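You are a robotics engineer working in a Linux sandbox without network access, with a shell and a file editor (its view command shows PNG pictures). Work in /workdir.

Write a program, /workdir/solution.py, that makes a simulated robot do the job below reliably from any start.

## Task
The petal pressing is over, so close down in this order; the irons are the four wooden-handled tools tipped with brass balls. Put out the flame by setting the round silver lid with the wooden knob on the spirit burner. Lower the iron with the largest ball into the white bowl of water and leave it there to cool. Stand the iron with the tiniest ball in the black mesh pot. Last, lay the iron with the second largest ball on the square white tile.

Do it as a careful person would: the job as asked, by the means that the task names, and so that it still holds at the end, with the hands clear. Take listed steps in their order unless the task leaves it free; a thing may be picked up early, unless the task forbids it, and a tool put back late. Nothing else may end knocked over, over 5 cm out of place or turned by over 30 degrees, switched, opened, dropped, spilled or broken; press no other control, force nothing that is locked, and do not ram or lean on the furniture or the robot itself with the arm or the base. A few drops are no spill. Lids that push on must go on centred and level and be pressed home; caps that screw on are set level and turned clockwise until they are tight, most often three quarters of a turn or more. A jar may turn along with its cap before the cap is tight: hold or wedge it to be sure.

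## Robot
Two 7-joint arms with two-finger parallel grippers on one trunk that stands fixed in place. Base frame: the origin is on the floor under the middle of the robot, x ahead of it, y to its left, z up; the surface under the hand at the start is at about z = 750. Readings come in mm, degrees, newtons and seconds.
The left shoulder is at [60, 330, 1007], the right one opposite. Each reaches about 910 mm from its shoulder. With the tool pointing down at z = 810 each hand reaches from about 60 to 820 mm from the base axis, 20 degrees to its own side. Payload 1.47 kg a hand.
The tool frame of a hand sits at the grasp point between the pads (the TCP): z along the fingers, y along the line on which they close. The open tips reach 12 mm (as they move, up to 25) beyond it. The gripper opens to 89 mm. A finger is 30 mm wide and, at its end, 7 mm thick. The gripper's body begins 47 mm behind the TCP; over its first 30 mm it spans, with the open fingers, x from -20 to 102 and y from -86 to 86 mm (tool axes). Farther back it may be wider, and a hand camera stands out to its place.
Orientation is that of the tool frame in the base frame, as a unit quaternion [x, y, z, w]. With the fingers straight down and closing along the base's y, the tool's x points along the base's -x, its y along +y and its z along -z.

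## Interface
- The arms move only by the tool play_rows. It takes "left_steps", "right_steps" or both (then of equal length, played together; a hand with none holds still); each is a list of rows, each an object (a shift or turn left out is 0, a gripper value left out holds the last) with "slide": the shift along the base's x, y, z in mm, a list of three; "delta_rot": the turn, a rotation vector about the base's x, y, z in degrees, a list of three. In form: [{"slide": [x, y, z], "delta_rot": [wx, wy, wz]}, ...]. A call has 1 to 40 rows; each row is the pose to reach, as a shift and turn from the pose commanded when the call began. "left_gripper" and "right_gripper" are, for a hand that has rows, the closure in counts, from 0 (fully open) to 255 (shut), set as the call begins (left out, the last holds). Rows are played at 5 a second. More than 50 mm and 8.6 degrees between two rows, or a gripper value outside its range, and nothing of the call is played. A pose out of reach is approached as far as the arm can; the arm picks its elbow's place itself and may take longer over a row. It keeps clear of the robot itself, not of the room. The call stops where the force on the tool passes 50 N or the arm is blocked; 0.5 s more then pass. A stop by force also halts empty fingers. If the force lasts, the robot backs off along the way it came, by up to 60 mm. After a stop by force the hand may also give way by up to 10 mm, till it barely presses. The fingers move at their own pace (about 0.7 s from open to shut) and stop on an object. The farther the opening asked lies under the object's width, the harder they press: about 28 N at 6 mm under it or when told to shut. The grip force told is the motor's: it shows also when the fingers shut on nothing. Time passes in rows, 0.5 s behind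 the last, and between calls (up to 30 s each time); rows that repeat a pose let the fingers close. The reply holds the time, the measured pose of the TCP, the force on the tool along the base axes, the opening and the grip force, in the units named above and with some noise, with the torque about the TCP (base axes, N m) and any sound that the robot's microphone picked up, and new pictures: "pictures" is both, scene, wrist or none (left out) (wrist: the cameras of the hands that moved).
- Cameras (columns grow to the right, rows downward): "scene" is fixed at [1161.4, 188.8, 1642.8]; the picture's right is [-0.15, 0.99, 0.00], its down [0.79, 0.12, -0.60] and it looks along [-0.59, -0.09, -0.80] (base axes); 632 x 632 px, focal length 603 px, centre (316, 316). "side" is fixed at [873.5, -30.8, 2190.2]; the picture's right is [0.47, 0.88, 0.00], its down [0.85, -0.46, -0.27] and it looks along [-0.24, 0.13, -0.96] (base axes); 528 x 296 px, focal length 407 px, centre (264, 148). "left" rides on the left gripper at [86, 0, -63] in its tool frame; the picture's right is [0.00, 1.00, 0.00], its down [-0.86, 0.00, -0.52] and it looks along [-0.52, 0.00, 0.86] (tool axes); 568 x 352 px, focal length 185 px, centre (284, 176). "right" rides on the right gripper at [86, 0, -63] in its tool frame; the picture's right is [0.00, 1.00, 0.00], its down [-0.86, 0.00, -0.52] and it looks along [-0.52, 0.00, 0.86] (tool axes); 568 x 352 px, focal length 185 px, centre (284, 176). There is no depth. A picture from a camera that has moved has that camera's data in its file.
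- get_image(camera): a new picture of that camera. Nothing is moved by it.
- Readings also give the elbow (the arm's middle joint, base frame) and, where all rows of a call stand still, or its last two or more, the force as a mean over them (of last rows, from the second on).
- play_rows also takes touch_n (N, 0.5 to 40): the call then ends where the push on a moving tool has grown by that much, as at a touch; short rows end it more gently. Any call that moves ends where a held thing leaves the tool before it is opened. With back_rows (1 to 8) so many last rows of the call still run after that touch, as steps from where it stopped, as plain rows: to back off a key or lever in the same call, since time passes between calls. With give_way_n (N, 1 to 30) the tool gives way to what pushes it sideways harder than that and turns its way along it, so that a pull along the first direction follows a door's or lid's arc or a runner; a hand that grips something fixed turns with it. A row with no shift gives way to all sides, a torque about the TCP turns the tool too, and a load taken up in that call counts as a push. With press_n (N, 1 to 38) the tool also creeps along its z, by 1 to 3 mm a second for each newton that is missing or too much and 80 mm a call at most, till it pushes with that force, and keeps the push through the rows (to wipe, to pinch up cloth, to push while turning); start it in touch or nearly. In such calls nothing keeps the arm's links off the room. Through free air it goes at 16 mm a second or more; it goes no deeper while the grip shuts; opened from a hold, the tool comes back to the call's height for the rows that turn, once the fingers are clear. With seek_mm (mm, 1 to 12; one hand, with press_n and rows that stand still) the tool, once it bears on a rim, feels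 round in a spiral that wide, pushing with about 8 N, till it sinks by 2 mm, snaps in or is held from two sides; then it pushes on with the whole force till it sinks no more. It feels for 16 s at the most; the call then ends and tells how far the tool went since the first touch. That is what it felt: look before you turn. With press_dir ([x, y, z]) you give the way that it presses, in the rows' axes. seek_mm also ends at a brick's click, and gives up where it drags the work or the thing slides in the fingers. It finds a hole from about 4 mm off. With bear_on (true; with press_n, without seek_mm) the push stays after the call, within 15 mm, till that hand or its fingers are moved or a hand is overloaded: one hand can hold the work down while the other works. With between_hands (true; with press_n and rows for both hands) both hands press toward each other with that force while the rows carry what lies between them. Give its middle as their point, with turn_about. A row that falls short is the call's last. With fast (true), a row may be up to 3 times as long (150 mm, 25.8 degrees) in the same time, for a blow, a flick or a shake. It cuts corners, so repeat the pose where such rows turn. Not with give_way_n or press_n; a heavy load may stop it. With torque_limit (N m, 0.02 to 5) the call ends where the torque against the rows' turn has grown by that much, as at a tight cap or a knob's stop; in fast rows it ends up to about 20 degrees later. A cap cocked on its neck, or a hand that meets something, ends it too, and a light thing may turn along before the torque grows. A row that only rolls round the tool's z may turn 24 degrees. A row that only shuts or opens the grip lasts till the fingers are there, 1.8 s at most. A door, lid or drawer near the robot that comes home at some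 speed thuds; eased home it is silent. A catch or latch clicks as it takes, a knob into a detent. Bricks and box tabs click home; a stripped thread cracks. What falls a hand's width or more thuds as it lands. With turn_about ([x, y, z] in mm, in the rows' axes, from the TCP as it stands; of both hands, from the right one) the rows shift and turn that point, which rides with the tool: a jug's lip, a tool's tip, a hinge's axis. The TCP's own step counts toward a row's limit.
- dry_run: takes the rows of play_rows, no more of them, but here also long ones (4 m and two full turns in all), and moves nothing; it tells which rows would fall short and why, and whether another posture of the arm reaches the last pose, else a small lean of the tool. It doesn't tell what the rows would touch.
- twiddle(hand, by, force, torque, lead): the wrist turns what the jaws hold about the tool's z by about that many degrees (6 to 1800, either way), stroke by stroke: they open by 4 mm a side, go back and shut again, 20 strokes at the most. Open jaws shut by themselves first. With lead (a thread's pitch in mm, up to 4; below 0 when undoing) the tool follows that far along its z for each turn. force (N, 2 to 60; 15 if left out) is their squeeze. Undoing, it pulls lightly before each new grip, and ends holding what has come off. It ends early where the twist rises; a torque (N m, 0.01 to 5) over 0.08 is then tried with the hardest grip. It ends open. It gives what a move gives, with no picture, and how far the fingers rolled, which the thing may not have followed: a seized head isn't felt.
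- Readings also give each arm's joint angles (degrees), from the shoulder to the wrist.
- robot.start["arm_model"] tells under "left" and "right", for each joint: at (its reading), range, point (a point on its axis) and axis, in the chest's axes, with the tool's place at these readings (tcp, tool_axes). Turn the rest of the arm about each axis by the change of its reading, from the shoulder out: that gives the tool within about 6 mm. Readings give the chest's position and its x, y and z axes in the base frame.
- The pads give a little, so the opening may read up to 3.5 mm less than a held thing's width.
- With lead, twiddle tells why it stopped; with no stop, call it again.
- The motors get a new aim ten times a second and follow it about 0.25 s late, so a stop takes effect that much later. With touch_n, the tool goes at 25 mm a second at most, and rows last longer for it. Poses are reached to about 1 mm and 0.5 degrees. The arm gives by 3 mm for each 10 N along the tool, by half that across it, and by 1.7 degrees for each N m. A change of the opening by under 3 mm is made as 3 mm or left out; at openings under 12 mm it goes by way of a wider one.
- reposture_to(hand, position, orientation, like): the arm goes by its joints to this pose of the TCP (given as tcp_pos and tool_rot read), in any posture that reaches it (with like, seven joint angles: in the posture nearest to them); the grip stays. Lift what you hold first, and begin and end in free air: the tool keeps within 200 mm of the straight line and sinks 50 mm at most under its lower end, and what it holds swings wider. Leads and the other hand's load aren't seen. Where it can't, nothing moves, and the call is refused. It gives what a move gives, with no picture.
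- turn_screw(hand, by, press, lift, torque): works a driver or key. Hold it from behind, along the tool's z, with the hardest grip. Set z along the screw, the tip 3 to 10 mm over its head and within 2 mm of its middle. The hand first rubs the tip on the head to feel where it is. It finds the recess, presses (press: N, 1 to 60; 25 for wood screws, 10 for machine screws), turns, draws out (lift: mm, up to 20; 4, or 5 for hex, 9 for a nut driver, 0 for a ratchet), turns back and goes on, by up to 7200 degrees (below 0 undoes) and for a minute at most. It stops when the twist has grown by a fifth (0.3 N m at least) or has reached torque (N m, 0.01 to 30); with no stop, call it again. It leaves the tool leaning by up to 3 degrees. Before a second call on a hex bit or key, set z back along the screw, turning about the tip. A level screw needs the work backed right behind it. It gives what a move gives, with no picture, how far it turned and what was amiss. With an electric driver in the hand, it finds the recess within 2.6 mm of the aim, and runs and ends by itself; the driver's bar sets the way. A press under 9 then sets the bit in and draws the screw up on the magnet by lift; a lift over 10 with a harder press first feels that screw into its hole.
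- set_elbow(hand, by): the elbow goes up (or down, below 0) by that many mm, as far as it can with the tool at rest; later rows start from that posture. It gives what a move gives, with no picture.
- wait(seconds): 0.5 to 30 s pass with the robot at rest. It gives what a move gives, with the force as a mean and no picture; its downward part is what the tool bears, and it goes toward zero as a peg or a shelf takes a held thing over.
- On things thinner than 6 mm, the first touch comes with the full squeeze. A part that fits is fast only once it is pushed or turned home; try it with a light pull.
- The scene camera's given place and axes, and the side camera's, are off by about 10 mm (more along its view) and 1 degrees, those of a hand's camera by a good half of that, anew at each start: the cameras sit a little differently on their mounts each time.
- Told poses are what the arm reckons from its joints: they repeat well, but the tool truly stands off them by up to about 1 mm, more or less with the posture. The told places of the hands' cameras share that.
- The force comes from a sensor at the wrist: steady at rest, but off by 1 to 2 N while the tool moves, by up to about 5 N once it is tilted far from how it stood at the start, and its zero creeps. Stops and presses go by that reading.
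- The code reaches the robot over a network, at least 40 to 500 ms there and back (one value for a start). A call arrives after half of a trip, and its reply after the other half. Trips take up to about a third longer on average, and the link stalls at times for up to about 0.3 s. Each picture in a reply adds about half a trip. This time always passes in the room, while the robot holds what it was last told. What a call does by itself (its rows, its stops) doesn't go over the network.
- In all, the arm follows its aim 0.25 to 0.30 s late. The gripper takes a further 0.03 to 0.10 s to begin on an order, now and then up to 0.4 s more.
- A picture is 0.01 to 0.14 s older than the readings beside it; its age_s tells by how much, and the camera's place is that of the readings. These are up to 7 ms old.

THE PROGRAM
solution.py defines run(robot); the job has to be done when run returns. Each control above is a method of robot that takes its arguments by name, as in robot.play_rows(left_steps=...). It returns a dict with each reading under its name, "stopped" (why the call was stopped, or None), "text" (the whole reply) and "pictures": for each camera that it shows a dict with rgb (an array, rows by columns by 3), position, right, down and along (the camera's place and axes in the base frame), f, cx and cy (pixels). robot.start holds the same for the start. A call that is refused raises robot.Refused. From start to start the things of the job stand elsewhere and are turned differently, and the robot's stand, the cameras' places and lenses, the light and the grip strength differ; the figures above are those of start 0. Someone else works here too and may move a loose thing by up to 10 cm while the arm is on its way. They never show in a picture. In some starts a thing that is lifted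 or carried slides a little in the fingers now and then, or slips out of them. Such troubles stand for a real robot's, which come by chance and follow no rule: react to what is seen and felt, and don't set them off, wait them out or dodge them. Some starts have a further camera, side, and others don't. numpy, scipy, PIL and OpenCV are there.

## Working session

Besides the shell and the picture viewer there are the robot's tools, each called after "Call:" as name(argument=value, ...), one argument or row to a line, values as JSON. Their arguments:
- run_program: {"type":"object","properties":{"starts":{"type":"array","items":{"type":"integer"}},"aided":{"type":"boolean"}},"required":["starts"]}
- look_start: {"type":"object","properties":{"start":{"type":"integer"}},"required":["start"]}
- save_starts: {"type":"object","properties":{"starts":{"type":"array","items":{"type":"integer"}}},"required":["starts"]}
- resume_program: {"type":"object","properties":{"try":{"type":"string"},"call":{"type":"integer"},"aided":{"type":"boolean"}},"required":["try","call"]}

Start 0 reads:
t: 0.0
left_tcp_pos: [315.4, 231.6, 1150.8]
left_tool_rot: [0.001, 1.0, 0.0, 0.0]
left_force: [0.0, 0.0, 0.0]
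left_ft_torque: [0.0, 0.0, 0.0]
left_finger_gap: 88.7
left_grasp_force: 0.0
left_joint angles: [64.9, -42.4, -24.3, 117.6, -16.5, 101.7, -137.0]
left_elbow: [11.0, 485.9, 1256.2]
right_tcp_pos: [380.2, -93.7, 1072.2]
right_tool_rot: [0.001, 1.0, -0.001, 0.001]
right_force: [0.0, 0.0, 0.0]
right_ft_torque: [0.0, 0.0, 0.0]
right_finger_gap: 88.7
right_grasp_force: 0.0
right_joint angles: [51.5, -16.2, -12.9, 115.9, -3.7, 80.0, -140.1]
right_elbow: [49.1, -363.0, 1303.2]
chest position: [-0.2, -0.1, 1006.9]
chest axes: [[1.0, -0.0004, 0.0], [0.0004, 1.0, 0.0], [0.0, 0.0, 1.0]]
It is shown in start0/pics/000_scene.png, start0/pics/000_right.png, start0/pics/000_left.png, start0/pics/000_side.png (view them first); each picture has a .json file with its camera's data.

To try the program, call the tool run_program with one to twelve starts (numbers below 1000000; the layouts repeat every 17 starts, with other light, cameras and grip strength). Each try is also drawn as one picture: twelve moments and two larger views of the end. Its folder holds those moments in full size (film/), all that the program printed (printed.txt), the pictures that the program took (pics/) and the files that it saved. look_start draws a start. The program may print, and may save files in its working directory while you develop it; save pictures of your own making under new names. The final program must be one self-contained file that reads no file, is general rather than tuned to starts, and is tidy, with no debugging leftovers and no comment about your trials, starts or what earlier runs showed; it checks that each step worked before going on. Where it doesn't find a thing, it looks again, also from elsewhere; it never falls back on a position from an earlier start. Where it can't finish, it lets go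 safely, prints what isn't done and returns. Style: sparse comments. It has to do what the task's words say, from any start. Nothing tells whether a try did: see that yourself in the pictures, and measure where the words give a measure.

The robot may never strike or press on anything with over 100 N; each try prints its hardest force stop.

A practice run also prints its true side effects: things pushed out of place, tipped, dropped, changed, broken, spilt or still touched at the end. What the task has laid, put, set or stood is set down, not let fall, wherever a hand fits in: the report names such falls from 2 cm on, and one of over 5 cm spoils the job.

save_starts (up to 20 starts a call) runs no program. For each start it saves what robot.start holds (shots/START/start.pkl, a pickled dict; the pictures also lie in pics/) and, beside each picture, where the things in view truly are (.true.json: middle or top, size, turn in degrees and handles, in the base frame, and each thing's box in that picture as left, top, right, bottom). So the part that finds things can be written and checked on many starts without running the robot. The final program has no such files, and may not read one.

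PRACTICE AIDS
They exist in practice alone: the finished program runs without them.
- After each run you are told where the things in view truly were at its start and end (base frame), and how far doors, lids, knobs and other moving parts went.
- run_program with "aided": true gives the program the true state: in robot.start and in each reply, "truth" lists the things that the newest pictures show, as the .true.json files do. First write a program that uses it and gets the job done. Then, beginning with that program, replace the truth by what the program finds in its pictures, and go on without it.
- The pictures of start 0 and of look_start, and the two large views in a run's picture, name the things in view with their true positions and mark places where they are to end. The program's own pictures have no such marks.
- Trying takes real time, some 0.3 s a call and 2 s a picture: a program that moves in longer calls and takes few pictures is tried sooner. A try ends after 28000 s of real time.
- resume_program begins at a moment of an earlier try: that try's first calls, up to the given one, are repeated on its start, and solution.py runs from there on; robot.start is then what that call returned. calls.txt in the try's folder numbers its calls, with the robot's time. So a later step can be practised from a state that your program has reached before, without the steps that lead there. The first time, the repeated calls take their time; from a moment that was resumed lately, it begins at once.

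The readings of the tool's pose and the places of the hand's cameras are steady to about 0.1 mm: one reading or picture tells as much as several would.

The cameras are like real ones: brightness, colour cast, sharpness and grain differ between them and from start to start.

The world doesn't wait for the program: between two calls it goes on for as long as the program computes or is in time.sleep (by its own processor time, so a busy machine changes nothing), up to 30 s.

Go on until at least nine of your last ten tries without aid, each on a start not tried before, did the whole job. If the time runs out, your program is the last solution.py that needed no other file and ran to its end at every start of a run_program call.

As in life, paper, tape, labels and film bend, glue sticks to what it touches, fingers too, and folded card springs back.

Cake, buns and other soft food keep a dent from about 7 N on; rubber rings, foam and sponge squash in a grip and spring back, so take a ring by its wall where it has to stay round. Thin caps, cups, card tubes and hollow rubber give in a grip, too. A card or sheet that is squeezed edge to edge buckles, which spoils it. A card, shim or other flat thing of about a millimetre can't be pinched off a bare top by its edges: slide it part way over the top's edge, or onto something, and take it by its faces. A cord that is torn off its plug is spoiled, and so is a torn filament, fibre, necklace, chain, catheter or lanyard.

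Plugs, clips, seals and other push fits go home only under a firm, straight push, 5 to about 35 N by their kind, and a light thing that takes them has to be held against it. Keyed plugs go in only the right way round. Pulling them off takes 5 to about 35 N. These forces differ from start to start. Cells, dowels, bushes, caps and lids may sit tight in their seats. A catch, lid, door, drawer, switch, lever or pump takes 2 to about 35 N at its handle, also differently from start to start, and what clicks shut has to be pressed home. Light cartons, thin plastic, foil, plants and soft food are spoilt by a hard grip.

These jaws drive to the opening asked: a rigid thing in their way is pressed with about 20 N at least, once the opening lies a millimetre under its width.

```bash
cd /workdir; ls -laR . | head -50; cat start0/pics/*.json; nproc; python3 -V; pip list 2>/dev/null | head -50
```

```text
.:
total 16
drwxr-xr-x  4 agent agent 4096 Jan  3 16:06 .
drwxr-xr-x 22 root  root  4096 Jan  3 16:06 ..
drwxr-xr-x  2 agent agent 4096 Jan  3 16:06 pics
drwxr-xr-x  3 agent agent 4096 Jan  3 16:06 start0

./pics:
total 8
drwxr-xr-x 2 agent agent 4096 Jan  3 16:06 .
drwxr-xr-x 4 agent agent 4096 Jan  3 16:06 ..

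./start0:
total 12
drwxr-xr-x 3 agent agent 4096 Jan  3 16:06 .
drwxr-xr-x 4 agent agent 4096 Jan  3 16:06 ..
drwxr-xr-x 2 agent agent 4096 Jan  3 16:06 pics

./start0/pics:
total 1492
drwxr-xr-x 2 agent agent   4096 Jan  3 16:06 .
drwxr-xr-x 3 agent agent   4096 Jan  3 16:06 ..
-rw-r--r-- 1 agent agent    193 Jan  1  1970 000_left.json
-rw-r--r-- 1 agent agent 329907 Jan  1  1970 000_left.png
-rw-r--r-- 1 agent agent    195 Jan  1  1970 000_right.json
-rw-r--r-- 1 agent agent 325691 Jan  1  1970 000_right.png
-rw-r--r-- 1 agent agent    197 Jan  1  1970 000_scene.json
-rw-r--r-- 1 agent agent 567344 Jan  1  1970 000_scene.png
-rw-r--r-- 1 agent agent    194 Jan  1  1970 000_side.json
-rw-r--r-- 1 agent agent 274035 Jan  1  1970 000_side.png
{"position": [230.2, 232.1, 1214.4], "right": [-0.0008, 1.0, -0.0005], "down": [0.8565, 0.0009, 0.5162], "along": [0.5162, 0.0001, -0.8565], "f": 184.7, "cx": 284.0, "cy": 176.0, "age_s": 0.05}{"position": [294.1, -92.7, 1134.9], "right": [-0.0002, 1.0, -0.0015], "down": [0.8557, 0.0009, 0.5175], "along": [0.5175, -0.0012, -0.8557], "f": 184.7, "cx": 284.0, "cy": 176.0, "age_s": 0.046}{"position": [1161.4, 188.8, 1642.8], "right": [-0.1484, 0.9889, 0.0], "down": [0.7918, 0.1188, -0.5992], "along": [-0.5925, -0.0889, -0.8006], "f": 603.2, "cx": 316.0, "cy": 316.0, "age_s": 0.039}{"position": [873.5, -30.8, 2190.2], "right": [0.4733, 0.8809, 0.0], "down": [0.8486, -0.456, -0.2681], "along": [-0.2361, 0.1269, -0.9634], "f": 406.6, "cx": 264.0, "cy": 148.0, "age_s": 0.058}2
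Python 3.13.15
```

View /workdir/start0/pics/000_scene.png

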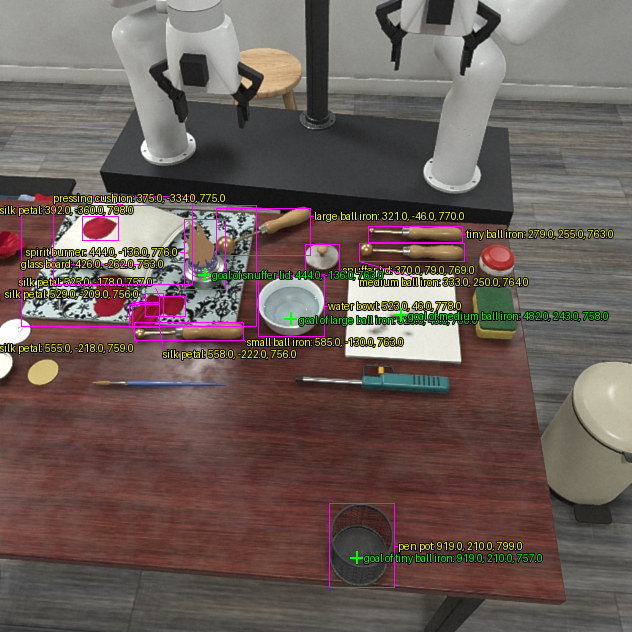

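View /workdir/start0/pics/000_right.png

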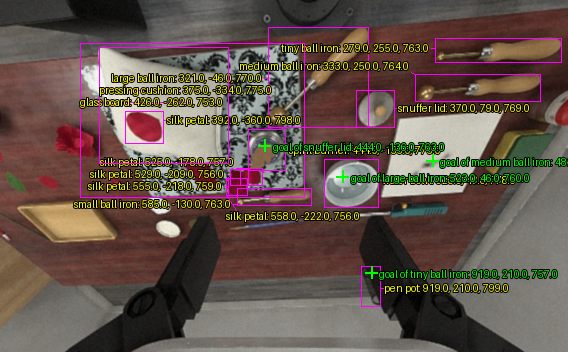

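View /workdir/start0/pics/000_left.png

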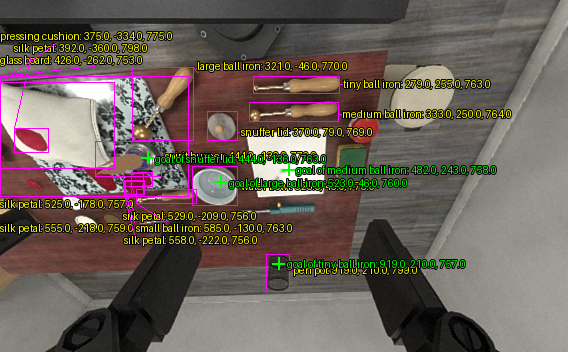

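View /workdir/start0/pics/000_side.png

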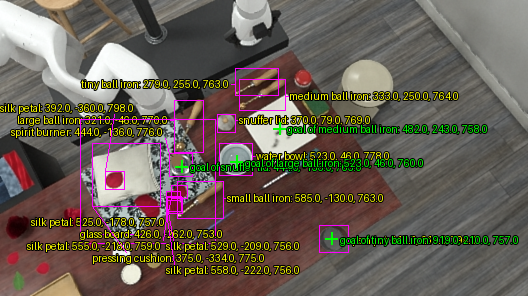

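Call:
save_starts(
  starts=[0,1,2,3,4,5,6,7,8,9,10,11,12,13,14,15,16],
)

```text
shots/0: start.pkl, pics/000_scene.true.json, pics/000_right.true.json, pics/000_left.true.json, pics/000_side.true.json
shots/1: start.pkl, pics/000_scene.true.json, pics/000_right.true.json, pics/000_left.true.json, pics/000_side.true.json
shots/2: start.pkl, pics/000_scene.true.json, pics/000_right.true.json, pics/000_left.true.json, pics/000_side.true.json
shots/3: start.pkl, pics/000_scene.true.json, pics/000_right.true.json, pics/000_left.true.json, pics/000_side.true.json
shots/4: start.pkl, pics/000_scene.true.json, pics/000_right.true.json, pics/000_left.true.json, pics/000_side.true.json
shots/5: start.pkl, pics/000_scene.true.json, pics/000_right.true.json, pics/000_left.true.json, pics/000_side.true.json
shots/6: start.pkl, pics/000_scene.true.json, pics/000_right.true.json, pics/000_left.true.json, pics/000_side.true.json
shots/7: start.pkl, pics/000_scene.true.json, pics/000_right.true.json, pics/000_left.true.json, pics/000_side.true.json
shots/8: start.pkl, pics/000_scene.true.json, pics/000_right.true.json, pics/000_left.true.json, pics/000_side.true.json
shots/9: start.pkl, pics/000_scene.true.json, pics/000_right.true.json, pics/000_left.true.json, pics/000_side.true.json
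shots/10: start.pkl, pics/000_scene.true.json, pics/000_right.true.json, pics/000_left.true.json, pics/000_side.true.json
shots/11: start.pkl, pics/000_scene.true.json, pics/000_right.true.json, pics/000_left.true.json, pics/000_side.true.json
shots/12: start.pkl, pics/000_scene.true.json, pics/000_right.true.json, pics/000_left.true.json, pics/000_side.true.json
shots/13: start.pkl, pics/000_scene.true.json, pics/000_right.true.json, pics/000_left.true.json, pics/000_side.true.json
shots/14: start.pkl, pics/000_scene.true.json, pics/000_right.true.json, pics/000_left.true.json, pics/000_side.true.json
shots/15: start.pkl, pics/000_scene.true.json, pics/000_right.true.json, pics/000_left.true.json, pics/000_side.true.json
shots/16: start.pkl, pics/000_scene.true.json, pics/000_right.true.json, pics/000_left.true.json, pics/000_side.true.json
```

```bash
cd /workdir; ls -R shots/0; cat shots/0/pics/000_scene.true.json; echo; python3 -c "
import pickle
s=pickle.load(open('shots/0/start.pkl','rb'))
for k,v in s.items():
    if k=='pictures':
        for c,p in v.items(): print(c,{a:(b if a!='rgb' else b.shape) for a,b in p.items()})
    else: print(k,repr(v))
"; python3 -c "
import cv2,scipy,numpy,PIL;print(cv2.__version__,scipy.__version__,numpy.__version__,PIL.__version__)"; python3 -c "import matplotlib" ; python3 -c "import sklearn"; python3 -c "import torch"; which gcc g++; free -g
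```

```text
shots/0:
pics
start.pkl

shots/0/pics:
000_left.json
000_left.png
000_left.true.json
000_right.json
000_right.png
000_right.true.json
000_scene.json
000_scene.png
000_scene.true.json
000_side.json
000_side.png
000_side.true.json
{"time_s": 0.0, "things": [{"name": "snuffer lid", "centre": [370.0, 79.0, 769.0], "size": [69.0, 67.0, 38.0], "yaw": 94.0, "tilt": 0, "foot_top_z": [750.0, 788.0], "box": [305, 244, 339, 274]}, {"name": "spirit burner", "centre": [444.0, -136.0, 776.0], "size": [77.0, 77.0, 39.0], "yaw": 114.0, "tilt": 0, "foot_top_z": [756.0, 795.0], "box": [184, 219, 225, 289]}, {"name": "large ball iron", "centre": [321.0, -46.0, 770.0], "size": [214.0, 38.0, 38.0], "yaw": 132.0, "tilt": 3, "foot_top_z": [744.0, 795.0], "box": [216, 208, 310, 255]}, {"name": "water bowl", "centre": [523.0, 46.0, 778.0], "size": [116.0, 113.0, 56.0], "yaw": 94.0, "tilt": 0, "foot_top_z": [750.0, 806.0], "box": [258, 276, 324, 336]}, {"name": "tiny ball iron", "centre": [279.0, 255.0, 763.0], "size": [186.0, 29.0, 29.0], "yaw": 94.0, "tilt": 1, "foot_top_z": [746.0, 780.0], "box": [368, 226, 462, 242]}, {"name": "pen pot", "centre": [919.0, 210.0, 799.0], "size": [80.0, 80.0, 98.0], "yaw": -167.0, "tilt": 0, "foot_top_z": [750.0, 848.0], "box": [329, 503, 394, 587]}, {"name": "medium ball iron", "centre": [333.0, 250.0, 764.0], "size": [204.0, 29.0, 29.0], "yaw": 95.0, "tilt": 0, "foot_top_z": [749.0, 779.0], "box": [359, 243, 464, 261]}, {"name": "ceramic tile", "top": [482.0, 243.0, 758.0], "size": [196.0, 196.0], "yaw": 94.0}, {"name": "silk petal", "centre": [525.0, -178.0, 757.0], "corners": [[507.0, -161.0, 757.0], [511.0, -208.0, 760.0], [548.0, -188.0, 758.0], [542.0, -160.0, 757.0]], "top_z": 760.0, "own_corners": [[546.0, -190.0, 758.0], [548.0, -165.0, 757.0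], [507.0, -161.0, 757.0], [511.0, -208.0, 760.0]], "lies_open": 1.0, "box": [159, 296, 185, 316]}, {"name": "glass board", "centre": [426.0, -262.0, 753.0], "size": [400.0, 300.0, 6.0], "yaw": 94.0, "tilt": 0, "foot_top_z": [750.0, 756.0], "box": [21, 205, 256, 326]}, {"name": "silk petal", "centre": [529.0, -209.0, 756.0], "corners": [[505.0, -227.0, 757.0], [546.0, -226.0, 756.0], [551.0, -193.0, 756.0], [521.0, -188.0, 757.0]], "top_z": 757.0, "own_corners": [[549.0, -224.0, 756.0], [548.0, -190.0, 756.0], [516.0, -192.0, 757.0], [505.0, -227.0, 757.0]], "lies_open": 1.0, "box": [145, 293, 163, 316]}, {"name": "small ball iron", "centre": [585.0, -130.0, 763.0], "size": [194.0, 29.0, 29.0], "yaw": 100.0, "tilt": 2, "foot_top_z": [745.0, 781.0], "box": [134, 322, 243, 340]}, {"name": "silk petal", "centre": [555.0, -218.0, 759.0], "corners": [[528.0, -213.0, 763.0], [553.0, -243.0, 757.0], [577.0, -230.0, 762.0], [573.0, -197.0, 758.0]], "top_z": 763.0, "own_corners": [[573.0, -236.0, 757.0], [575.0, -198.0, 757.0], [531.0, -209.0, 761.0], [542.0, -237.0, 757.0]], "lies_open": 1.0, "box": [132, 302, 159, 326]}, {"name": "silk petal", "centre": [392.0, -360.0, 798.0], "corners": [[367.0, -382.0, 798.0], [407.0, -387.0, 798.0], [419.0, -344.0, 798.0], [376.0, -326.0, 801.0]], "top_z": 802.0, "own_corners": [[415.0, -378.0, 797.0], [412.0, -335.0, 799.0], [376.0, -326.0, 801.0], [376.0, -391.0, 797.0]], "lies_open": 1.0, "box": [82, 216, 118, 240]}, {"name": "pressing cushion", "centre": [375.0, -334.0, 775.0], "corners": [[274.0, -405.0, 760.0], [439.0, -441.0, 760.0], [477.0, -264.0, 761.0], [312.0, -229.0, 761.0]], "top_z": 801.0, "box": [53, 196, 192, 284]}, {"name": "silk petal", "centre": [558.0, -222.0, 756.0], "corners": [[535.0, -204.0, 757.0], [539.0, -241.0, 756.0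], [576.0, -241.0, 756.0], [576.0, -198.0, 756.0]], "top_z": 757.0, "own_corners": [[576.0, -241.0, 756.0], [576.0, -198.0, 756.0], [535.0, -204.0, 757.0], [539.0, -241.0, 756.0]], "lies_open": 1.0, "box": [129, 304, 159, 327]}]}
stopped None
text 't: 0.0\nleft_tcp_pos: [315.4, 231.6, 1150.8]\nleft_tool_rot: [0.001, 1.0, 0.0, 0.0]\nleft_force: [0.0, 0.0, 0.0]\nleft_ft_torque: [0.0, 0.0, 0.0]\nleft_finger_gap: 88.7\nleft_grasp_force: 0.0\nleft_joint angles: [64.9, -42.4, -24.3, 117.6, -16.5, 101.7, -137.0]\nleft_elbow: [11.0, 485.9, 1256.2]\nright_tcp_pos: [380.2, -93.7, 1072.2]\nright_tool_rot: [0.001, 1.0, -0.001, 0.001]\nright_force: [0.0, 0.0, 0.0]\nright_ft_torque: [0.0, 0.0, 0.0]\nright_finger_gap: 88.7\nright_grasp_force: 0.0\nright_joint angles: [51.5, -16.2, -12.9, 115.9, -3.7, 80.0, -140.1]\nright_elbow: [49.1, -363.0, 1303.2]\nchest position: [-0.2, -0.1, 1006.9]\nchest axes: [[1.0, -0.0004, 0.0], [0.0004, 1.0, 0.0], [0.0, 0.0, 1.0]]'
t 0.0
left_tcp_pos [315.4, 231.6, 1150.8]
left_tool_rot [0.001, 1.0, 0.0, 0.0]
left_force [0.0, 0.0, 0.0]
left_ft_torque [0.0, 0.0, 0.0]
left_finger_gap 88.7
left_grasp_force 0.0
left_joint angles [64.9, -42.4, -24.3, 117.6, -16.5, 101.7, -137.0]
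left_elbow [11.0, 485.9, 1256.2]
right_tcp_pos [380.2, -93.7, 1072.2]
right_tool_rot [0.001, 1.0, -0.001, 0.001]
right_force [0.0, 0.0, 0.0]
right_ft_torque [0.0, 0.0, 0.0]
right_finger_gap 88.7
right_grasp_force 0.0
right_joint angles [51.5, -16.2, -12.9, 115.9, -3.7, 80.0, -140.1]
right_elbow [49.1, -363.0, 1303.2]
chest position [-0.2, -0.1, 1006.9]
chest axes [[1.0, -0.0004, 0.0], [0.0004, 1.0, 0.0], [0.0, 0.0, 1.0]]
scene {'position': array([1161.4,  188.8, 1642.8]), 'right': array([-0.1484,  0.9889,  0.    ]), 'down': array([ 0.7918,  0.1188, -0.5992]), 'along': array([-0.5925, -0.0889, -0.8006]), 'f': 603.2, 'cx': 316.0, 'cy': 316.0, 'age_s': 0.039, 'rgb': (632, 632, 3)}
right {'position': array([ 294.1,  -92.7, 1134.9]), 'right': array([-2.0e-04,  1.0e+00, -1.5e-03]), 'down': array([0.8557, 0.0009, 0.5175]), 'along': array([ 0.5175, -0.0012, -0.8557]), 'f': 184.7, 'cx': 284.0, 'cy': 176.0, 'age_s': 0.046, 'rgb': (352, 568, 3)}
left {'position': array([ 230.2,  232.1, 1214.4]), 'right': array([-8.e-04,  1.e+00, -5.e-04]), 'down': array([0.8565, 0.0009, 0.5162]), 'along': array([ 5.162e-01,  1.000e-04, -8.565e-01]), 'f': 184.7, 'cx': 284.0, 'cy': 176.0, 'age_s': 0.05, 'rgb': (352, 568, 3)}
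side {'position': array([ 873.5,  -30.8, 2190.2]), 'right': array([0.4733, 0.8809, 0.    ]), 'down': array([ 0.8486, -0.456 , -0.2681]), 'along': array([-0.2361,  0.1269, -0.9634]), 'f': 406.6, 'cx': 264.0, 'cy': 148.0, 'age_s': 0.058, 'rgb': (296, 528, 3)}
arm_model {'left': {'at': [64.87, -42.4, -24.31, 117.6, -16.46, 101.7, -137.03], 'range': [[-175.0, 175.0], [-116.0, 118.0], [-175.0, 175.0], [-3.0, 181.0], [-175.0, 175.0], [-95.0, 178.0], [-175.0, 175.0]], 'point': [[60.0, 330.0, 0.0], [60.0, 330.0, 0.0], [-23.9, 508.9, 216.4], [10.7, 486.1, 248.6], [259.9, 283.6, 390.8], [259.9, 283.6, 390.8], [315.5, 231.8, 293.7]], 'axis': [[0.0, 0.0, -1.0], [0.9054, 0.4246, 0.0], [0.2863, -0.6105, -0.7385], [0.6961, 0.6622, -0.2776], [-0.7161, 0.6679, -0.2025], [0.6821, 0.7313, 0.0], [0.0003, -0.0002, 1.0]], 'slides': [False, False, False, False, False, False, False], 'tcp': [315.4, 231.8, 143.9], 'tool_axes': [[-1.0, 0.0006, 0.0003], [0.0006, 1.0, 0.0002], [-0.0003, 0.0002, -1.0]]}, 'right': {'at': [51.54, -16.19, -12.87, 115.85, -3.71, 79.95, -140.13], 'range': [[-175.0, 175.0], [-116.0, 118.0], [-175.0, 175.0], [-3.0, 181.0], [-175.0, 175.0], [-95.0, 178.0], [-175.0, 175.0]], 'point': [[60.0, -330.0, 0.0], [60.0, -330.0, 0.0], [9.2, -394.0, 281.4], [48.9, -362.8, 295.6], [321.5, -142.0, 312.2], [321.5, -142.0, 312.2], [380.0, -93.5, 215.2]], 'axis': [[0.0, 0.0, 1.0], [-0.783, 0.622, 0.0], [-0.1734, -0.2184, 0.9603], [-0.6303, 0.7739, 0.0621], [0.7566, 0.6302, -0.1741], [-0.6402, 0.7682, -0.0015], [0.0012, -0.001, -1.0]], 'slides': [False, False, False, False, False, False, False], 'tcp': [380.2, -93.6, 65.4], 'tool_axes': [[-1.0, 0.0011, -0.0012], [0.0011, 1.0, -0.001], [0.0012, -0.001, -1.0]]}}
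4.12.0 1.16.1 2.3.5 12.3.0
               total        used        free      shared  buff/cache   available
Mem:               3           0           3           0           0           3
Swap:              0           0           0Traceback (most recent call last):
  File "<string>", line 1, in <module>
    import matplotlib
ModuleNotFoundError: No module named 'matplotlib'
Traceback (most recent call last):
  File "<string>", line 1, in <module>
    import sklearn
ModuleNotFoundError: No module named 'sklearn'
Traceback (most recent call last):
  File "<string>", line 1, in <module>
    import torch
ModuleNotFoundError: No module named 'torch'
which: no gcc in (/usr/local/sbin:/usr/local/bin:/usr/sbin:/usr/bin:/sbin:/bin)
which: no g++ in (/usr/local/sbin:/usr/local/bin:/usr/sbin:/usr/bin:/sbin:/bin)
```

```bash
cd /workdir; mkdir -p v; cat > tab.py <<'E'
import json,pickle,glob,sys
def truth(s):
    T={}
    for f in glob.glob(f'shots/{s}/pics/*.true.json'):
        for t in json.load(open(f))['things']:
            T.setdefault(t['name'],t)
    return T
if __name__=='__main__':
  for s in map(int,sys.argv[1:]):
    st=pickle.load(open(f'shots/{s}/start.pkl','rb'))
    print('==',s,list(st['pictures']),st['left_tcp_pos'],st['right_tcp_pos'],st['chest position'],st['pictures']['scene']['position'],st['pictures']['scene']['f'],st['pictures']['scene']['rgb'].shape,st['pictures']['left']['f'],st['pictures']['left']['rgb'].shape)
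    T=truth(s)
    for n in sorted(T):
        if n in('silk petal','pressing cushion'): continue
        t=T[n]; print('   ',n.ljust(18),t.get('centre',t.get('top')),t.get('size'),t.get('yaw'),t.get('tilt'),t.get('foot_top_z'))
E
python3 tab.py $(seq 0 16)
python3 -c "
from PIL import Image
for k in range(0,17,4):
    im=Image.new('RGB',(1264,1264))
    for i in range(4):
        if k+i<17: im.paste(Image.open(f'shots/{k+i}/pics/000_scene.png'),((i%2)*632,(i//2)*632))
    im.save(f'v/sc{k}.png')
"
```

```text
== 0 ['scene', 'right', 'left', 'side'] [315.4, 231.6, 1150.8] [380.2, -93.7, 1072.2] [-0.2, -0.1, 1006.9] [1161.4  188.8 1642.8] 603.2 (632, 632, 3) 184.7 (352, 568, 3)
    ceramic tile       [482.0, 243.0, 758.0] [196.0, 196.0] 94.0 None None
    glass board        [426.0, -262.0, 753.0] [400.0, 300.0, 6.0] 94.0 0 [750.0, 756.0]
    large ball iron    [321.0, -46.0, 770.0] [214.0, 38.0, 38.0] 132.0 3 [744.0, 795.0]
    medium ball iron   [333.0, 250.0, 764.0] [204.0, 29.0, 29.0] 95.0 0 [749.0, 779.0]
    pen pot            [919.0, 210.0, 799.0] [80.0, 80.0, 98.0] -167.0 0 [750.0, 848.0]
    small ball iron    [585.0, -130.0, 763.0] [194.0, 29.0, 29.0] 100.0 2 [745.0, 781.0]
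    snuffer lid        [370.0, 79.0, 769.0] [69.0, 67.0, 38.0] 94.0 0 [750.0, 788.0]
    spirit burner      [444.0, -136.0, 776.0] [77.0, 77.0, 39.0] 114.0 0 [756.0, 795.0]
    tiny ball iron     [279.0, 255.0, 763.0] [186.0, 29.0, 29.0] 94.0 1 [746.0, 780.0]
    water bowl         [523.0, 46.0, 778.0] [116.0, 113.0, 56.0] 94.0 0 [750.0, 806.0]
== 1 ['scene', 'right', 'left', 'side'] [363.8, 144.8, 1164.6] [458.8, -227.1, 1059.4] [-0.0, 0.2, 1007.0] [1133.1  249.  1468.1] 652.0 (632, 632, 3) 184.7 (352, 568, 3)
    ceramic tile       [468.0, 147.0, 758.0] [196.0, 196.0] 95.0 None None
    glass board        [418.0, -359.0, 753.0] [400.0, 300.0, 6.0] 95.0 0 [750.0, 756.0]
    large ball iron    [310.0, -144.0, 770.0] [214.0, 38.0, 38.0] 133.0 3 [744.0, 795.0]
    medium ball iron   [318.0, 152.0, 764.0] [204.0, 29.0, 29.0] 96.0 0 [749.0, 779.0]
    pen pot            [801.0, 167.0, 799.0] [80.0, 80.0, 98.0] -17.0 0 [750.0, 848.0]
    small ball iron    [575.0, -225.0, 763.0] [194.0, 29.0, 29.0] 100.0 2 [745.0, 781.0]
    snuffer lid        [357.0, -18.0, 769.0] [69.0, 67.0, 38.0] 95.0 0 [750.0, 788.0]
    spirit burner      [434.0, -233.0, 776.0] [77.0, 77.0, 39.0] 115.0 0 [756.0, 795.0]
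    tiny ball iron     [264.0, 156.0, 763.0] [186.0, 29.0, 29.0] 94.0 1 [746.0, 780.0]
    water bowl         [510.0, -50.0, 778.0] [116.0, 113.0, 56.0] 95.0 0 [750.0, 806.0]
== 2 ['scene', 'right', 'left', 'side'] [421.0, 193.2, 1062.4] [379.0, -97.1, 1080.3] [-0.1, 0.0, 1007.0] [1059.8  355.5 1418.2] 764.8 (632, 632, 3) 184.7 (352, 568, 3)
    ceramic tile       [472.0, 193.0, 758.0] [196.0, 196.0] 93.0 None None
    dial               [357.0, 363.0, 798.0] None None None None
    kitchen timer      [357.0, 363.0, 767.0] [62.0, 62.0, 34.0] 93.0 0 [750.0, 784.0]
    large ball iron    [303.0, -92.0, 770.0] [214.0, 38.0, 38.0] 131.0 3 [744.0, 795.0]
    lighter trigger    [605.0, 162.0, 760.0] None None None None
    long lighter       [614.0, 148.0, 760.0] [255.0, 47.0, 20.0] 93.0 0 [750.0, 770.0]
    medium ball iron   [323.0, 204.0, 764.0] [204.0, 29.0, 29.0] 94.0 0 [749.0, 779.0]
    pen pot            [717.0, 169.0, 799.0] [80.0, 80.0, 98.0] 20.0 0 [750.0, 848.0]
    small ball iron    [565.0, -183.0, 763.0] [194.0, 29.0, 29.0] 98.0 2 [745.0, 781.0]
    snuffer lid        [355.0, 32.0, 769.0] [69.0, 67.0, 38.0] 93.0 0 [750.0, 788.0]
    spirit burner      [424.0, -186.0, 776.0] [77.0, 77.0, 39.0] 113.0 0 [756.0, 795.0]
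    sponge             [459.0, 358.0, 766.0] None None None None
    tiny ball iron     [270.0, 210.0, 763.0] [186.0, 29.0, 29.0] 92.0 1 [746.0, 780.0]
    water bowl         [508.0, -5.0, 778.0] [116.0, 113.0, 56.0] 93.0 0 [750.0, 806.0]
== 3 ['scene', 'right', 'left', 'side'] [384.7, 257.9, 1073.6] [381.8, -85.9, 1071.6] [0.0, -0.0, 1007.0] [ 894.4 -511.9 1933.9] 805.9 (632, 632, 3) 184.7 (352, 568, 3)
    ceramic tile       [471.0, 195.0, 758.0] [196.0, 196.0] 90.0 None None
    dial               [365.0, 371.0, 798.0] None None None None
    kitchen timer      [365.0, 371.0, 767.0] [62.0, 62.0, 34.0] 90.0 0 [750.0, 784.0]
    large ball iron    [286.0, -79.0, 770.0] [214.0, 38.0, 38.0] 127.0 3 [744.0, 795.0]
    medium ball iron   [322.0, 214.0, 764.0] [204.0, 29.0, 29.0] 91.0 0 [749.0, 779.0]
    pen pot            [737.0, 119.0, 799.0] [80.0, 80.0, 98.0] 30.0 0 [750.0, 848.0]
    small ball iron    [542.0, -185.0, 763.0] [194.0, 29.0, 29.0] 95.0 2 [745.0, 781.0]
    snuffer lid        [345.0, 41.0, 769.0] [69.0, 67.0, 38.0] 90.0 0 [750.0, 788.0]
    spirit burner      [401.0, -180.0, 776.0] [77.0, 77.0, 39.0] 110.0 0 [756.0, 795.0]
    sponge             [467.0, 360.0, 766.0] None None None None
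    tiny ball iron     [269.0, 223.0, 763.0] [186.0, 29.0, 29.0] 89.0 1 [746.0, 780.0]
    water bowl         [495.0, -5.0, 778.0] [116.0, 113.0, 56.0] 90.0 0 [750.0, 806.0]
== 4 ['scene', 'right', 'left', 'side'] [401.8, 231.0, 1062.9] [369.1, -130.2, 1076.1] [-0.0, -0.0, 1007.0] [ 850.   493.  1585.4] 675.7 (632, 632, 3) 184.7 (352, 568, 3)
    ceramic tile       [480.0, 171.0, 758.0] [196.0, 196.0] 96.0 None None
    dial               [355.0, 334.0, 798.0] None None None None
    glass board        [437.0, -337.0, 753.0] [400.0, 300.0, 6.0] 96.0 0 [750.0, 756.0]
    kitchen timer      [355.0, 334.0, 767.0] [62.0, 62.0, 34.0] 96.0 0 [750.0, 784.0]
    large ball iron    [326.0, -123.0, 770.0] [214.0, 38.0, 38.0] 134.0 3 [744.0, 795.0]
    lighter trigger    [613.0, 146.0, 760.0] None None None None
    long lighter       [624.0, 133.0, 760.0] [255.0, 47.0, 20.0] 96.0 0 [750.0, 770.0]
    medium ball iron   [330.0, 173.0, 764.0] [204.0, 29.0, 29.0] 97.0 0 [749.0, 779.0]
    pen pot            [800.0, 191.0, 799.0] [80.0, 80.0, 98.0] 76.0 0 [750.0, 848.0]
    snuffer lid        [371.0, 4.0, 769.0] [69.0, 67.0, 38.0] 96.0 0 [750.0, 788.0]
    spirit burner      [451.0, -210.0, 776.0] [77.0, 77.0, 39.0] 116.0 0 [756.0, 795.0]
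    sponge             [458.0, 334.0, 766.0] None None None None
    tiny ball iron     [276.0, 177.0, 763.0] [186.0, 29.0, 29.0] 95.0 1 [746.0, 780.0]
    water bowl         [491.0, -13.0, 778.0] [116.0, 113.0, 56.0] 93.0 0 [750.0, 806.0]
== 5 ['scene', 'right', 'left', 'side'] [358.4, 157.2, 1120.3] [359.2, -156.4, 1111.1] [0.1, 0.1, 1006.9] [ 828.2 -326.4 1677.1] 607.6 (632, 632, 3) 184.7 (352, 568, 3)
    ceramic tile       [521.0, 197.0, 758.0] [196.0, 196.0] 87.0 None None
    dial               [422.0, 377.0, 798.0] None None None None
    glass board        [404.0, -298.0, 753.0] [400.0, 300.0, 6.0] 87.0 0 [750.0, 756.0]
    large ball iron    [326.0, -70.0, 770.0] [214.0, 38.0, 38.0] 125.0 3 [744.0, 795.0]
    medium ball iron   [374.0, 222.0, 764.0] [204.0, 29.0, 29.0] 88.0 0 [749.0, 779.0]
    pen pot            [782.0, -135.0, 799.0] [80.0, 80.0, 98.0] 67.0 0 [750.0, 848.0]
    snuffer lid        [389.0, 48.0, 769.0] [69.0, 67.0, 38.0] 87.0 0 [750.0, 788.0]
    spirit burner      [437.0, -175.0, 776.0] [77.0, 77.0, 39.0] 107.0 0 [756.0, 795.0]
    tiny ball iron     [321.0, 233.0, 763.0] [186.0, 29.0, 29.0] 87.0 1 [746.0, 780.0]
    water bowl         [537.0, -4.0, 778.0] [116.0, 113.0, 56.0] 87.0 0 [750.0, 806.0]
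== 6 ['scene', 'right', 'left', 'side'] [381.8, 89.0, 1075.2] [332.2, -207.6, 1119.8] [0.0, 0.1, 1007.0] [1140.5   98.1 1587.3] 697.5 (632, 632, 3) 184.7 (352, 568, 3)
    ceramic tile       [488.0, 99.0, 758.0] [196.0, 196.0] 87.0 None None
    dial               [391.0, 280.0, 798.0] None None None None
    glass board        [365.0, -395.0, 753.0] [400.0, 300.0, 6.0] 87.0 0 [750.0, 756.0]
    kitchen timer      [391.0, 280.0, 767.0] [62.0, 62.0, 34.0] 87.0 0 [750.0, 784.0]
    large ball iron    [289.0, -166.0, 770.0] [214.0, 38.0, 38.0] 124.0 3 [744.0, 795.0]
    lighter trigger    [616.0, 54.0, 760.0] None None None None
    long lighter       [624.0, 39.0, 760.0] [255.0, 47.0, 20.0] 87.0 0 [750.0, 770.0]
    medium ball iron   [341.0, 125.0, 764.0] [204.0, 29.0, 29.0] 88.0 0 [749.0, 779.0]
    pen pot            [864.0, -183.0, 799.0] [80.0, 80.0, 98.0] 113.0 0 [750.0, 848.0]
    snuffer lid        [354.0, -49.0, 769.0] [69.0, 67.0, 38.0] 87.0 0 [750.0, 788.0]
    spirit burner      [399.0, -273.0, 776.0] [77.0, 77.0, 39.0] 107.0 0 [756.0, 795.0]
    sponge             [492.0, 264.0, 766.0] None None None None
    tiny ball iron     [288.0, 137.0, 763.0] [186.0, 29.0, 29.0] 86.0 1 [746.0, 780.0]
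    water bowl         [501.0, -102.0, 778.0] [116.0, 113.0, 56.0] 87.0 0 [750.0, 806.0]
== 7 ['scene', 'right', 'left', 'side'] [423.2, 187.3, 1074.6] [365.5, -140.9, 1110.8] [-0.1, -0.1, 1006.9] [1049.6 -432.  1982.2] 868.2 (632, 632, 3) 184.7 (352, 568, 3)
    ceramic tile       [537.0, 223.0, 758.0] [196.0, 196.0] 87.0 None None
    dial               [439.0, 403.0, 798.0] None None None None
    glass board        [417.0, -272.0, 753.0] [400.0, 300.0, 6.0] 87.0 0 [750.0, 756.0]
    kitchen timer      [439.0, 403.0, 767.0] [62.0, 62.0, 34.0] 87.0 0 [750.0, 784.0]
    large ball iron    [340.0, -44.0, 770.0] [214.0, 38.0, 38.0] 125.0 3 [744.0, 795.0]
    medium ball iron   [390.0, 248.0, 764.0] [204.0, 29.0, 29.0] 88.0 0 [749.0, 779.0]
    pen pot            [797.0, -181.0, 799.0] [80.0, 80.0, 98.0] -78.0 0 [750.0, 848.0]
    snuffer lid        [405.0, 74.0, 769.0] [69.0, 67.0, 38.0] 87.0 0 [750.0, 788.0]
    spirit burner      [451.0, -149.0, 776.0] [77.0, 77.0, 39.0] 107.0 0 [756.0, 795.0]
    sponge             [540.0, 388.0, 766.0] None None None None
    tiny ball iron     [337.0, 260.0, 763.0] [186.0, 29.0, 29.0] 86.0 1 [746.0, 780.0]
    water bowl         [552.0, 22.0, 778.0] [116.0, 113.0, 56.0] 87.0 0 [750.0, 806.0]
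== 8 ['scene', 'right', 'left', 'side'] [360.7, 152.9, 1162.2] [377.7, -103.1, 1125.3] [-0.1, -0.0, 1006.9] [1064.5  294.7 1632.6] 646.5 (632, 632, 3) 184.7 (352, 568, 3)
    ceramic tile       [519.0, 162.0, 758.0] [196.0, 196.0] 87.0 None None
    dial               [421.0, 343.0, 798.0] None None None None
    glass board        [397.0, -332.0, 753.0] [400.0, 300.0, 6.0] 87.0 0 [750.0, 756.0]
    kitchen timer      [421.0, 343.0, 767.0] [62.0, 62.0, 34.0] 87.0 0 [750.0, 784.0]
    large ball iron    [321.0, -104.0, 770.0] [214.0, 38.0, 38.0] 125.0 3 [744.0, 795.0]
    medium ball iron   [372.0, 188.0, 764.0] [204.0, 29.0, 29.0] 88.0 0 [749.0, 779.0]
    pen pot            [898.0, 87.0, 799.0] [80.0, 80.0, 98.0] 74.0 0 [750.0, 848.0]
    small ball iron    [572.0, -221.0, 763.0] [194.0, 29.0, 29.0] 92.0 2 [745.0, 781.0]
    snuffer lid        [386.0, 14.0, 769.0] [69.0, 67.0, 38.0] 87.0 0 [750.0, 788.0]
    spirit burner      [431.0, -210.0, 776.0] [77.0, 77.0, 39.0] 107.0 0 [756.0, 795.0]
    tiny ball iron     [319.0, 200.0, 763.0] [186.0, 29.0, 29.0] 86.0 1 [746.0, 780.0]
    water bowl         [533.0, -39.0, 778.0] [116.0, 113.0, 56.0] 87.0 0 [750.0, 806.0]
== 9 ['scene', 'right', 'left', 'side'] [366.7, 137.7, 1151.0] [357.2, -160.1, 1126.5] [0.0, -0.0, 1007.0] [ 792.4 -647.  1415.2] 532.6 (632, 632, 3) 184.7 (352, 568, 3)
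    ceramic tile       [497.0, 157.0, 758.0] [196.0, 196.0] 87.0 None None
    dial               [399.0, 337.0, 798.0] None None None None
    glass board        [377.0, -338.0, 753.0] [400.0, 300.0, 6.0] 87.0 0 [750.0, 756.0]
    large ball iron    [300.0, -109.0, 770.0] [214.0, 38.0, 38.0] 125.0 3 [744.0, 795.0]
    medium ball iron   [349.0, 182.0, 764.0] [204.0, 29.0, 29.0] 88.0 0 [749.0, 779.0]
    pen pot            [775.0, 64.0, 799.0] [80.0, 80.0, 98.0] -54.0 0 [750.0, 848.0]
    small ball iron    [552.0, -226.0, 763.0] [194.0, 29.0, 29.0] 92.0 2 [745.0, 781.0]
    snuffer lid        [364.0, 9.0, 769.0] [69.0, 67.0, 38.0] 87.0 0 [750.0, 788.0]
    spirit burner      [411.0, -215.0, 776.0] [77.0, 77.0, 39.0] 107.0 0 [756.0, 795.0]
    tiny ball iron     [297.0, 194.0, 763.0] [186.0, 29.0, 29.0] 86.0 1 [746.0, 780.0]
    water bowl         [512.0, -44.0, 778.0] [116.0, 113.0, 56.0] 87.0 0 [750.0, 806.0]
== 10 ['scene', 'right', 'left', 'side'] [364.7, 142.8, 1089.0] [390.7, -248.6, 1114.4] [0.1, 0.1, 1006.8] [1040.4    4.5 1666.9] 588.4 (632, 632, 3) 184.7 (352, 568, 3)
    ceramic tile       [540.0, 92.0, 758.0] [196.0, 196.0] 88.0 None None
    dial               [441.0, 271.0, 798.0] None None None None
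    glass board        [424.0, -404.0, 753.0] [400.0, 300.0, 6.0] 88.0 0 [750.0, 756.0]
    kitchen timer      [441.0, 271.0, 767.0] [62.0, 62.0, 34.0] 88.0 0 [750.0, 784.0]
    large ball iron    [345.0, -176.0, 770.0] [214.0, 38.0, 38.0] 125.0 3 [744.0, 795.0]
    medium ball iron   [393.0, 116.0, 764.0] [204.0, 29.0, 29.0] 88.0 0 [749.0, 779.0]
    pen pot            [878.0, -39.0, 799.0] [80.0, 80.0, 98.0] -166.0 0 [750.0, 848.0]
    snuffer lid        [409.0, -58.0, 769.0] [69.0, 67.0, 38.0] 88.0 0 [750.0, 788.0]
    spirit burner      [457.0, -281.0, 776.0] [77.0, 77.0, 39.0] 108.0 0 [756.0, 795.0]
    sponge             [542.0, 257.0, 766.0] None None None None
    tiny ball iron     [340.0, 127.0, 763.0] [186.0, 29.0, 29.0] 87.0 1 [746.0, 780.0]
    water bowl         [557.0, -109.0, 778.0] [116.0, 113.0, 56.0] 88.0 0 [750.0, 806.0]
== 11 ['scene', 'right', 'left', 'side'] [355.2, 164.3, 1152.2] [368.2, -132.6, 1099.7] [-0.0, 0.0, 1007.0] [ 768.2  600.7 1647.9] 602.9 (632, 632, 3) 184.7 (352, 568, 3)
    ceramic tile       [467.0, 199.0, 758.0] [196.0, 196.0] 88.0 None None
    glass board        [352.0, -297.0, 753.0] [400.0, 300.0, 6.0] 88.0 0 [750.0, 756.0]
    large ball iron    [272.0, -69.0, 770.0] [214.0, 38.0, 38.0] 125.0 3 [744.0, 795.0]
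    medium ball iron   [319.0, 223.0, 764.0] [204.0, 29.0, 29.0] 89.0 0 [749.0, 779.0]
    pen pot            [818.0, -170.0, 799.0] [80.0, 80.0, 98.0] -166.0 0 [750.0, 848.0]
    small ball iron    [525.0, -184.0, 763.0] [194.0, 29.0, 29.0] 93.0 2 [745.0, 781.0]
    snuffer lid        [336.0, 49.0, 769.0] [69.0, 67.0, 38.0] 88.0 0 [750.0, 788.0]
    spirit burner      [384.0, -174.0, 776.0] [77.0, 77.0, 39.0] 108.0 0 [756.0, 795.0]
    tiny ball iron     [266.0, 234.0, 763.0] [186.0, 29.0, 29.0] 87.0 1 [746.0, 780.0]
    water bowl         [469.0, -2.0, 778.0] [116.0, 113.0, 56.0] 1.0 0 [750.0, 806.0]
== 12 ['scene', 'right', 'left', 'side'] [416.6, 202.7, 1079.4] [420.9, -191.9, 1065.0] [0.0, -0.1, 1007.1] [1036.7 -735.5 1704.1] 868.2 (632, 632, 3) 184.7 (352, 568, 3)
    ceramic tile       [515.0, 169.0, 758.0] [196.0, 196.0] 85.0 None None
    dial               [424.0, 352.0, 798.0] None None None None
    glass board        [377.0, -321.0, 753.0] [400.0, 300.0, 6.0] 85.0 0 [750.0, 756.0]
    large ball iron    [308.0, -90.0, 770.0] [214.0, 38.0, 38.0] 123.0 3 [744.0, 795.0]
    medium ball iron   [369.0, 200.0, 764.0] [204.0, 29.0, 29.0] 86.0 0 [749.0, 779.0]
    pen pot            [754.0, -8.0, 799.0] [80.0, 80.0, 98.0] 129.0 0 [750.0, 848.0]
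    small ball iron    [555.0, -216.0, 763.0] [194.0, 29.0, 29.0] 90.0 2 [745.0, 781.0]
    snuffer lid        [377.0, 25.0, 769.0] [69.0, 67.0, 38.0] 85.0 0 [750.0, 788.0]
    spirit burner      [415.0, -200.0, 776.0] [77.0, 77.0, 39.0] 105.0 0 [756.0, 795.0]
    tiny ball iron     [316.0, 213.0, 763.0] [186.0, 29.0, 29.0] 84.0 1 [746.0, 780.0]
    water bowl         [494.0, -10.0, 778.0] [116.0, 113.0, 56.0] -85.0 0 [750.0, 806.0]
== 13 ['scene', 'right', 'left', 'side'] [393.4, 244.0, 1067.1] [374.3, -116.3, 1152.1] [-0.0, -0.1, 1007.0] [ 947.3 -293.7 1577.5] 695.9 (632, 632, 3) 184.7 (352, 568, 3)
    ceramic tile       [438.0, 234.0, 758.0] [196.0, 196.0] 90.0 None None
    dial               [332.0, 409.0, 798.0] None None None None
    kitchen timer      [332.0, 409.0, 767.0] [62.0, 62.0, 34.0] 90.0 0 [750.0, 784.0]
    large ball iron    [254.0, -41.0, 770.0] [214.0, 38.0, 38.0] 127.0 3 [744.0, 795.0]
    lighter trigger    [568.0, 195.0, 760.0] None None None None
    long lighter       [577.0, 181.0, 760.0] [255.0, 47.0, 20.0] 90.0 0 [750.0, 770.0]
    medium ball iron   [290.0, 252.0, 764.0] [204.0, 29.0, 29.0] 91.0 0 [749.0, 779.0]
    pen pot            [758.0, -9.0, 799.0] [80.0, 80.0, 98.0] 25.0 0 [750.0, 848.0]
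    snuffer lid        [313.0, 79.0, 769.0] [69.0, 67.0, 38.0] 90.0 0 [750.0, 788.0]
    spirit burner      [369.0, -142.0, 776.0] [77.0, 77.0, 39.0] 110.0 0 [756.0, 795.0]
    sponge             [434.0, 399.0, 766.0] None None None None
    tiny ball iron     [237.0, 261.0, 763.0] [186.0, 29.0, 29.0] 89.0 1 [746.0, 780.0]
    water bowl         [462.0, 34.0, 778.0] [116.0, 113.0, 56.0] 90.0 0 [750.0, 806.0]
== 14 ['scene', 'right', 'left', 'side'] [384.1, 78.5, 1061.0] [403.3, -227.4, 1059.7] [0.0, -0.1, 1007.1] [1087.4 -247.6 1531.7] 627.4 (632, 632, 3) 184.7 (352, 568, 3)
    ceramic tile       [459.0, 79.0, 758.0] [196.0, 196.0] 88.0 None None
    dial               [360.0, 259.0, 798.0] None None None None
    kitchen timer      [360.0, 259.0, 767.0] [62.0, 62.0, 34.0] 88.0 0 [750.0, 784.0]
    large ball iron    [264.0, -188.0, 770.0] [214.0, 38.0, 38.0] 125.0 3 [744.0, 795.0]
    medium ball iron   [312.0, 104.0, 764.0] [204.0, 29.0, 29.0] 88.0 0 [749.0, 779.0]
    pen pot            [808.0, -147.0, 799.0] [80.0, 80.0, 98.0] 81.0 0 [750.0, 848.0]
    small ball iron    [517.0, -303.0, 763.0] [194.0, 29.0, 29.0] 93.0 2 [745.0, 781.0]
    snuffer lid        [328.0, -70.0, 769.0] [69.0, 67.0, 38.0] 88.0 0 [750.0, 788.0]
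    spirit burner      [376.0, -293.0, 776.0] [77.0, 77.0, 39.0] 108.0 0 [756.0, 795.0]
    sponge             [461.0, 244.0, 766.0] None None None None
    tiny ball iron     [259.0, 115.0, 763.0] [186.0, 29.0, 29.0] 87.0 1 [746.0, 780.0]
    water bowl         [476.0, -122.0, 778.0] [116.0, 113.0, 56.0] 88.0 0 [750.0, 806.0]
== 15 ['scene', 'right', 'left', 'side'] [361.5, 150.2, 1134.1] [398.0, -237.3, 1109.8] [0.0, 0.0, 1007.0] [ 770.8  450.4 1658.2] 596.3 (632, 632, 3) 184.7 (352, 568, 3)
    ceramic tile       [490.0, 141.0, 758.0] [196.0, 196.0] 93.0 None None
    dial               [376.0, 311.0, 798.0] None None None None
    glass board        [417.0, -362.0, 753.0] [400.0, 300.0, 6.0] 93.0 0 [750.0, 756.0]
    large ball iron    [319.0, -143.0, 770.0] [214.0, 38.0, 38.0] 130.0 3 [744.0, 795.0]
    medium ball iron   [341.0, 153.0, 764.0] [204.0, 29.0, 29.0] 93.0 0 [749.0, 779.0]
    pen pot            [850.0, -21.0, 799.0] [80.0, 80.0, 98.0] 129.0 0 [750.0, 848.0]
    snuffer lid        [372.0, -19.0, 769.0] [69.0, 67.0, 38.0] 93.0 0 [750.0, 788.0]
    spirit burner      [440.0, -237.0, 776.0] [77.0, 77.0, 39.0] 113.0 0 [756.0, 795.0]
    tiny ball iron     [288.0, 159.0, 763.0] [186.0, 29.0, 29.0] 92.0 1 [746.0, 780.0]
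    water bowl         [524.0, -57.0, 778.0] [116.0, 113.0, 56.0] 93.0 0 [750.0, 806.0]
== 16 ['scene', 'right', 'left', 'side'] [452.5, 283.6, 1066.3] [364.6, -142.0, 1096.8] [-0.1, -0.1, 1007.0] [ 846.7 -660.3 1439.9] 478.4 (632, 632, 3) 184.7 (352, 568, 3)
    ceramic tile       [475.0, 214.0, 758.0] [196.0, 196.0] 89.0 None None
    dial               [371.0, 391.0, 798.0] None None None None
    glass board        [371.0, -284.0, 753.0] [400.0, 300.0, 6.0] 89.0 0 [750.0, 756.0]
    kitchen timer      [371.0, 391.0, 767.0] [62.0, 62.0, 34.0] 89.0 0 [750.0, 784.0]
    large ball iron    [286.0, -58.0, 770.0] [214.0, 38.0, 38.0] 127.0 3 [744.0, 795.0]
    long lighter       [613.0, 159.0, 760.0] [255.0, 47.0, 20.0] 89.0 0 [750.0, 770.0]
    medium ball iron   [327.0, 235.0, 764.0] [204.0, 29.0, 29.0] 90.0 0 [749.0, 779.0]
    pen pot            [902.0, 40.0, 799.0] [80.0, 80.0, 98.0] -173.0 0 [750.0, 848.0]
    snuffer lid        [347.0, 61.0, 769.0] [69.0, 67.0, 38.0] 89.0 0 [750.0, 788.0]
    spirit burner      [401.0, -160.0, 776.0] [77.0, 77.0, 39.0] 109.0 0 [756.0, 795.0]
    sponge             [472.0, 379.0, 766.0] None None None None
    tiny ball iron     [273.0, 245.0, 763.0] [186.0, 29.0, 29.0] 88.0 1 [746.0, 780.0]
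    water bowl         [496.0, 14.0, 778.0] [116.0, 113.0, 56.0] 89.0 0 [750.0, 806.0]
```

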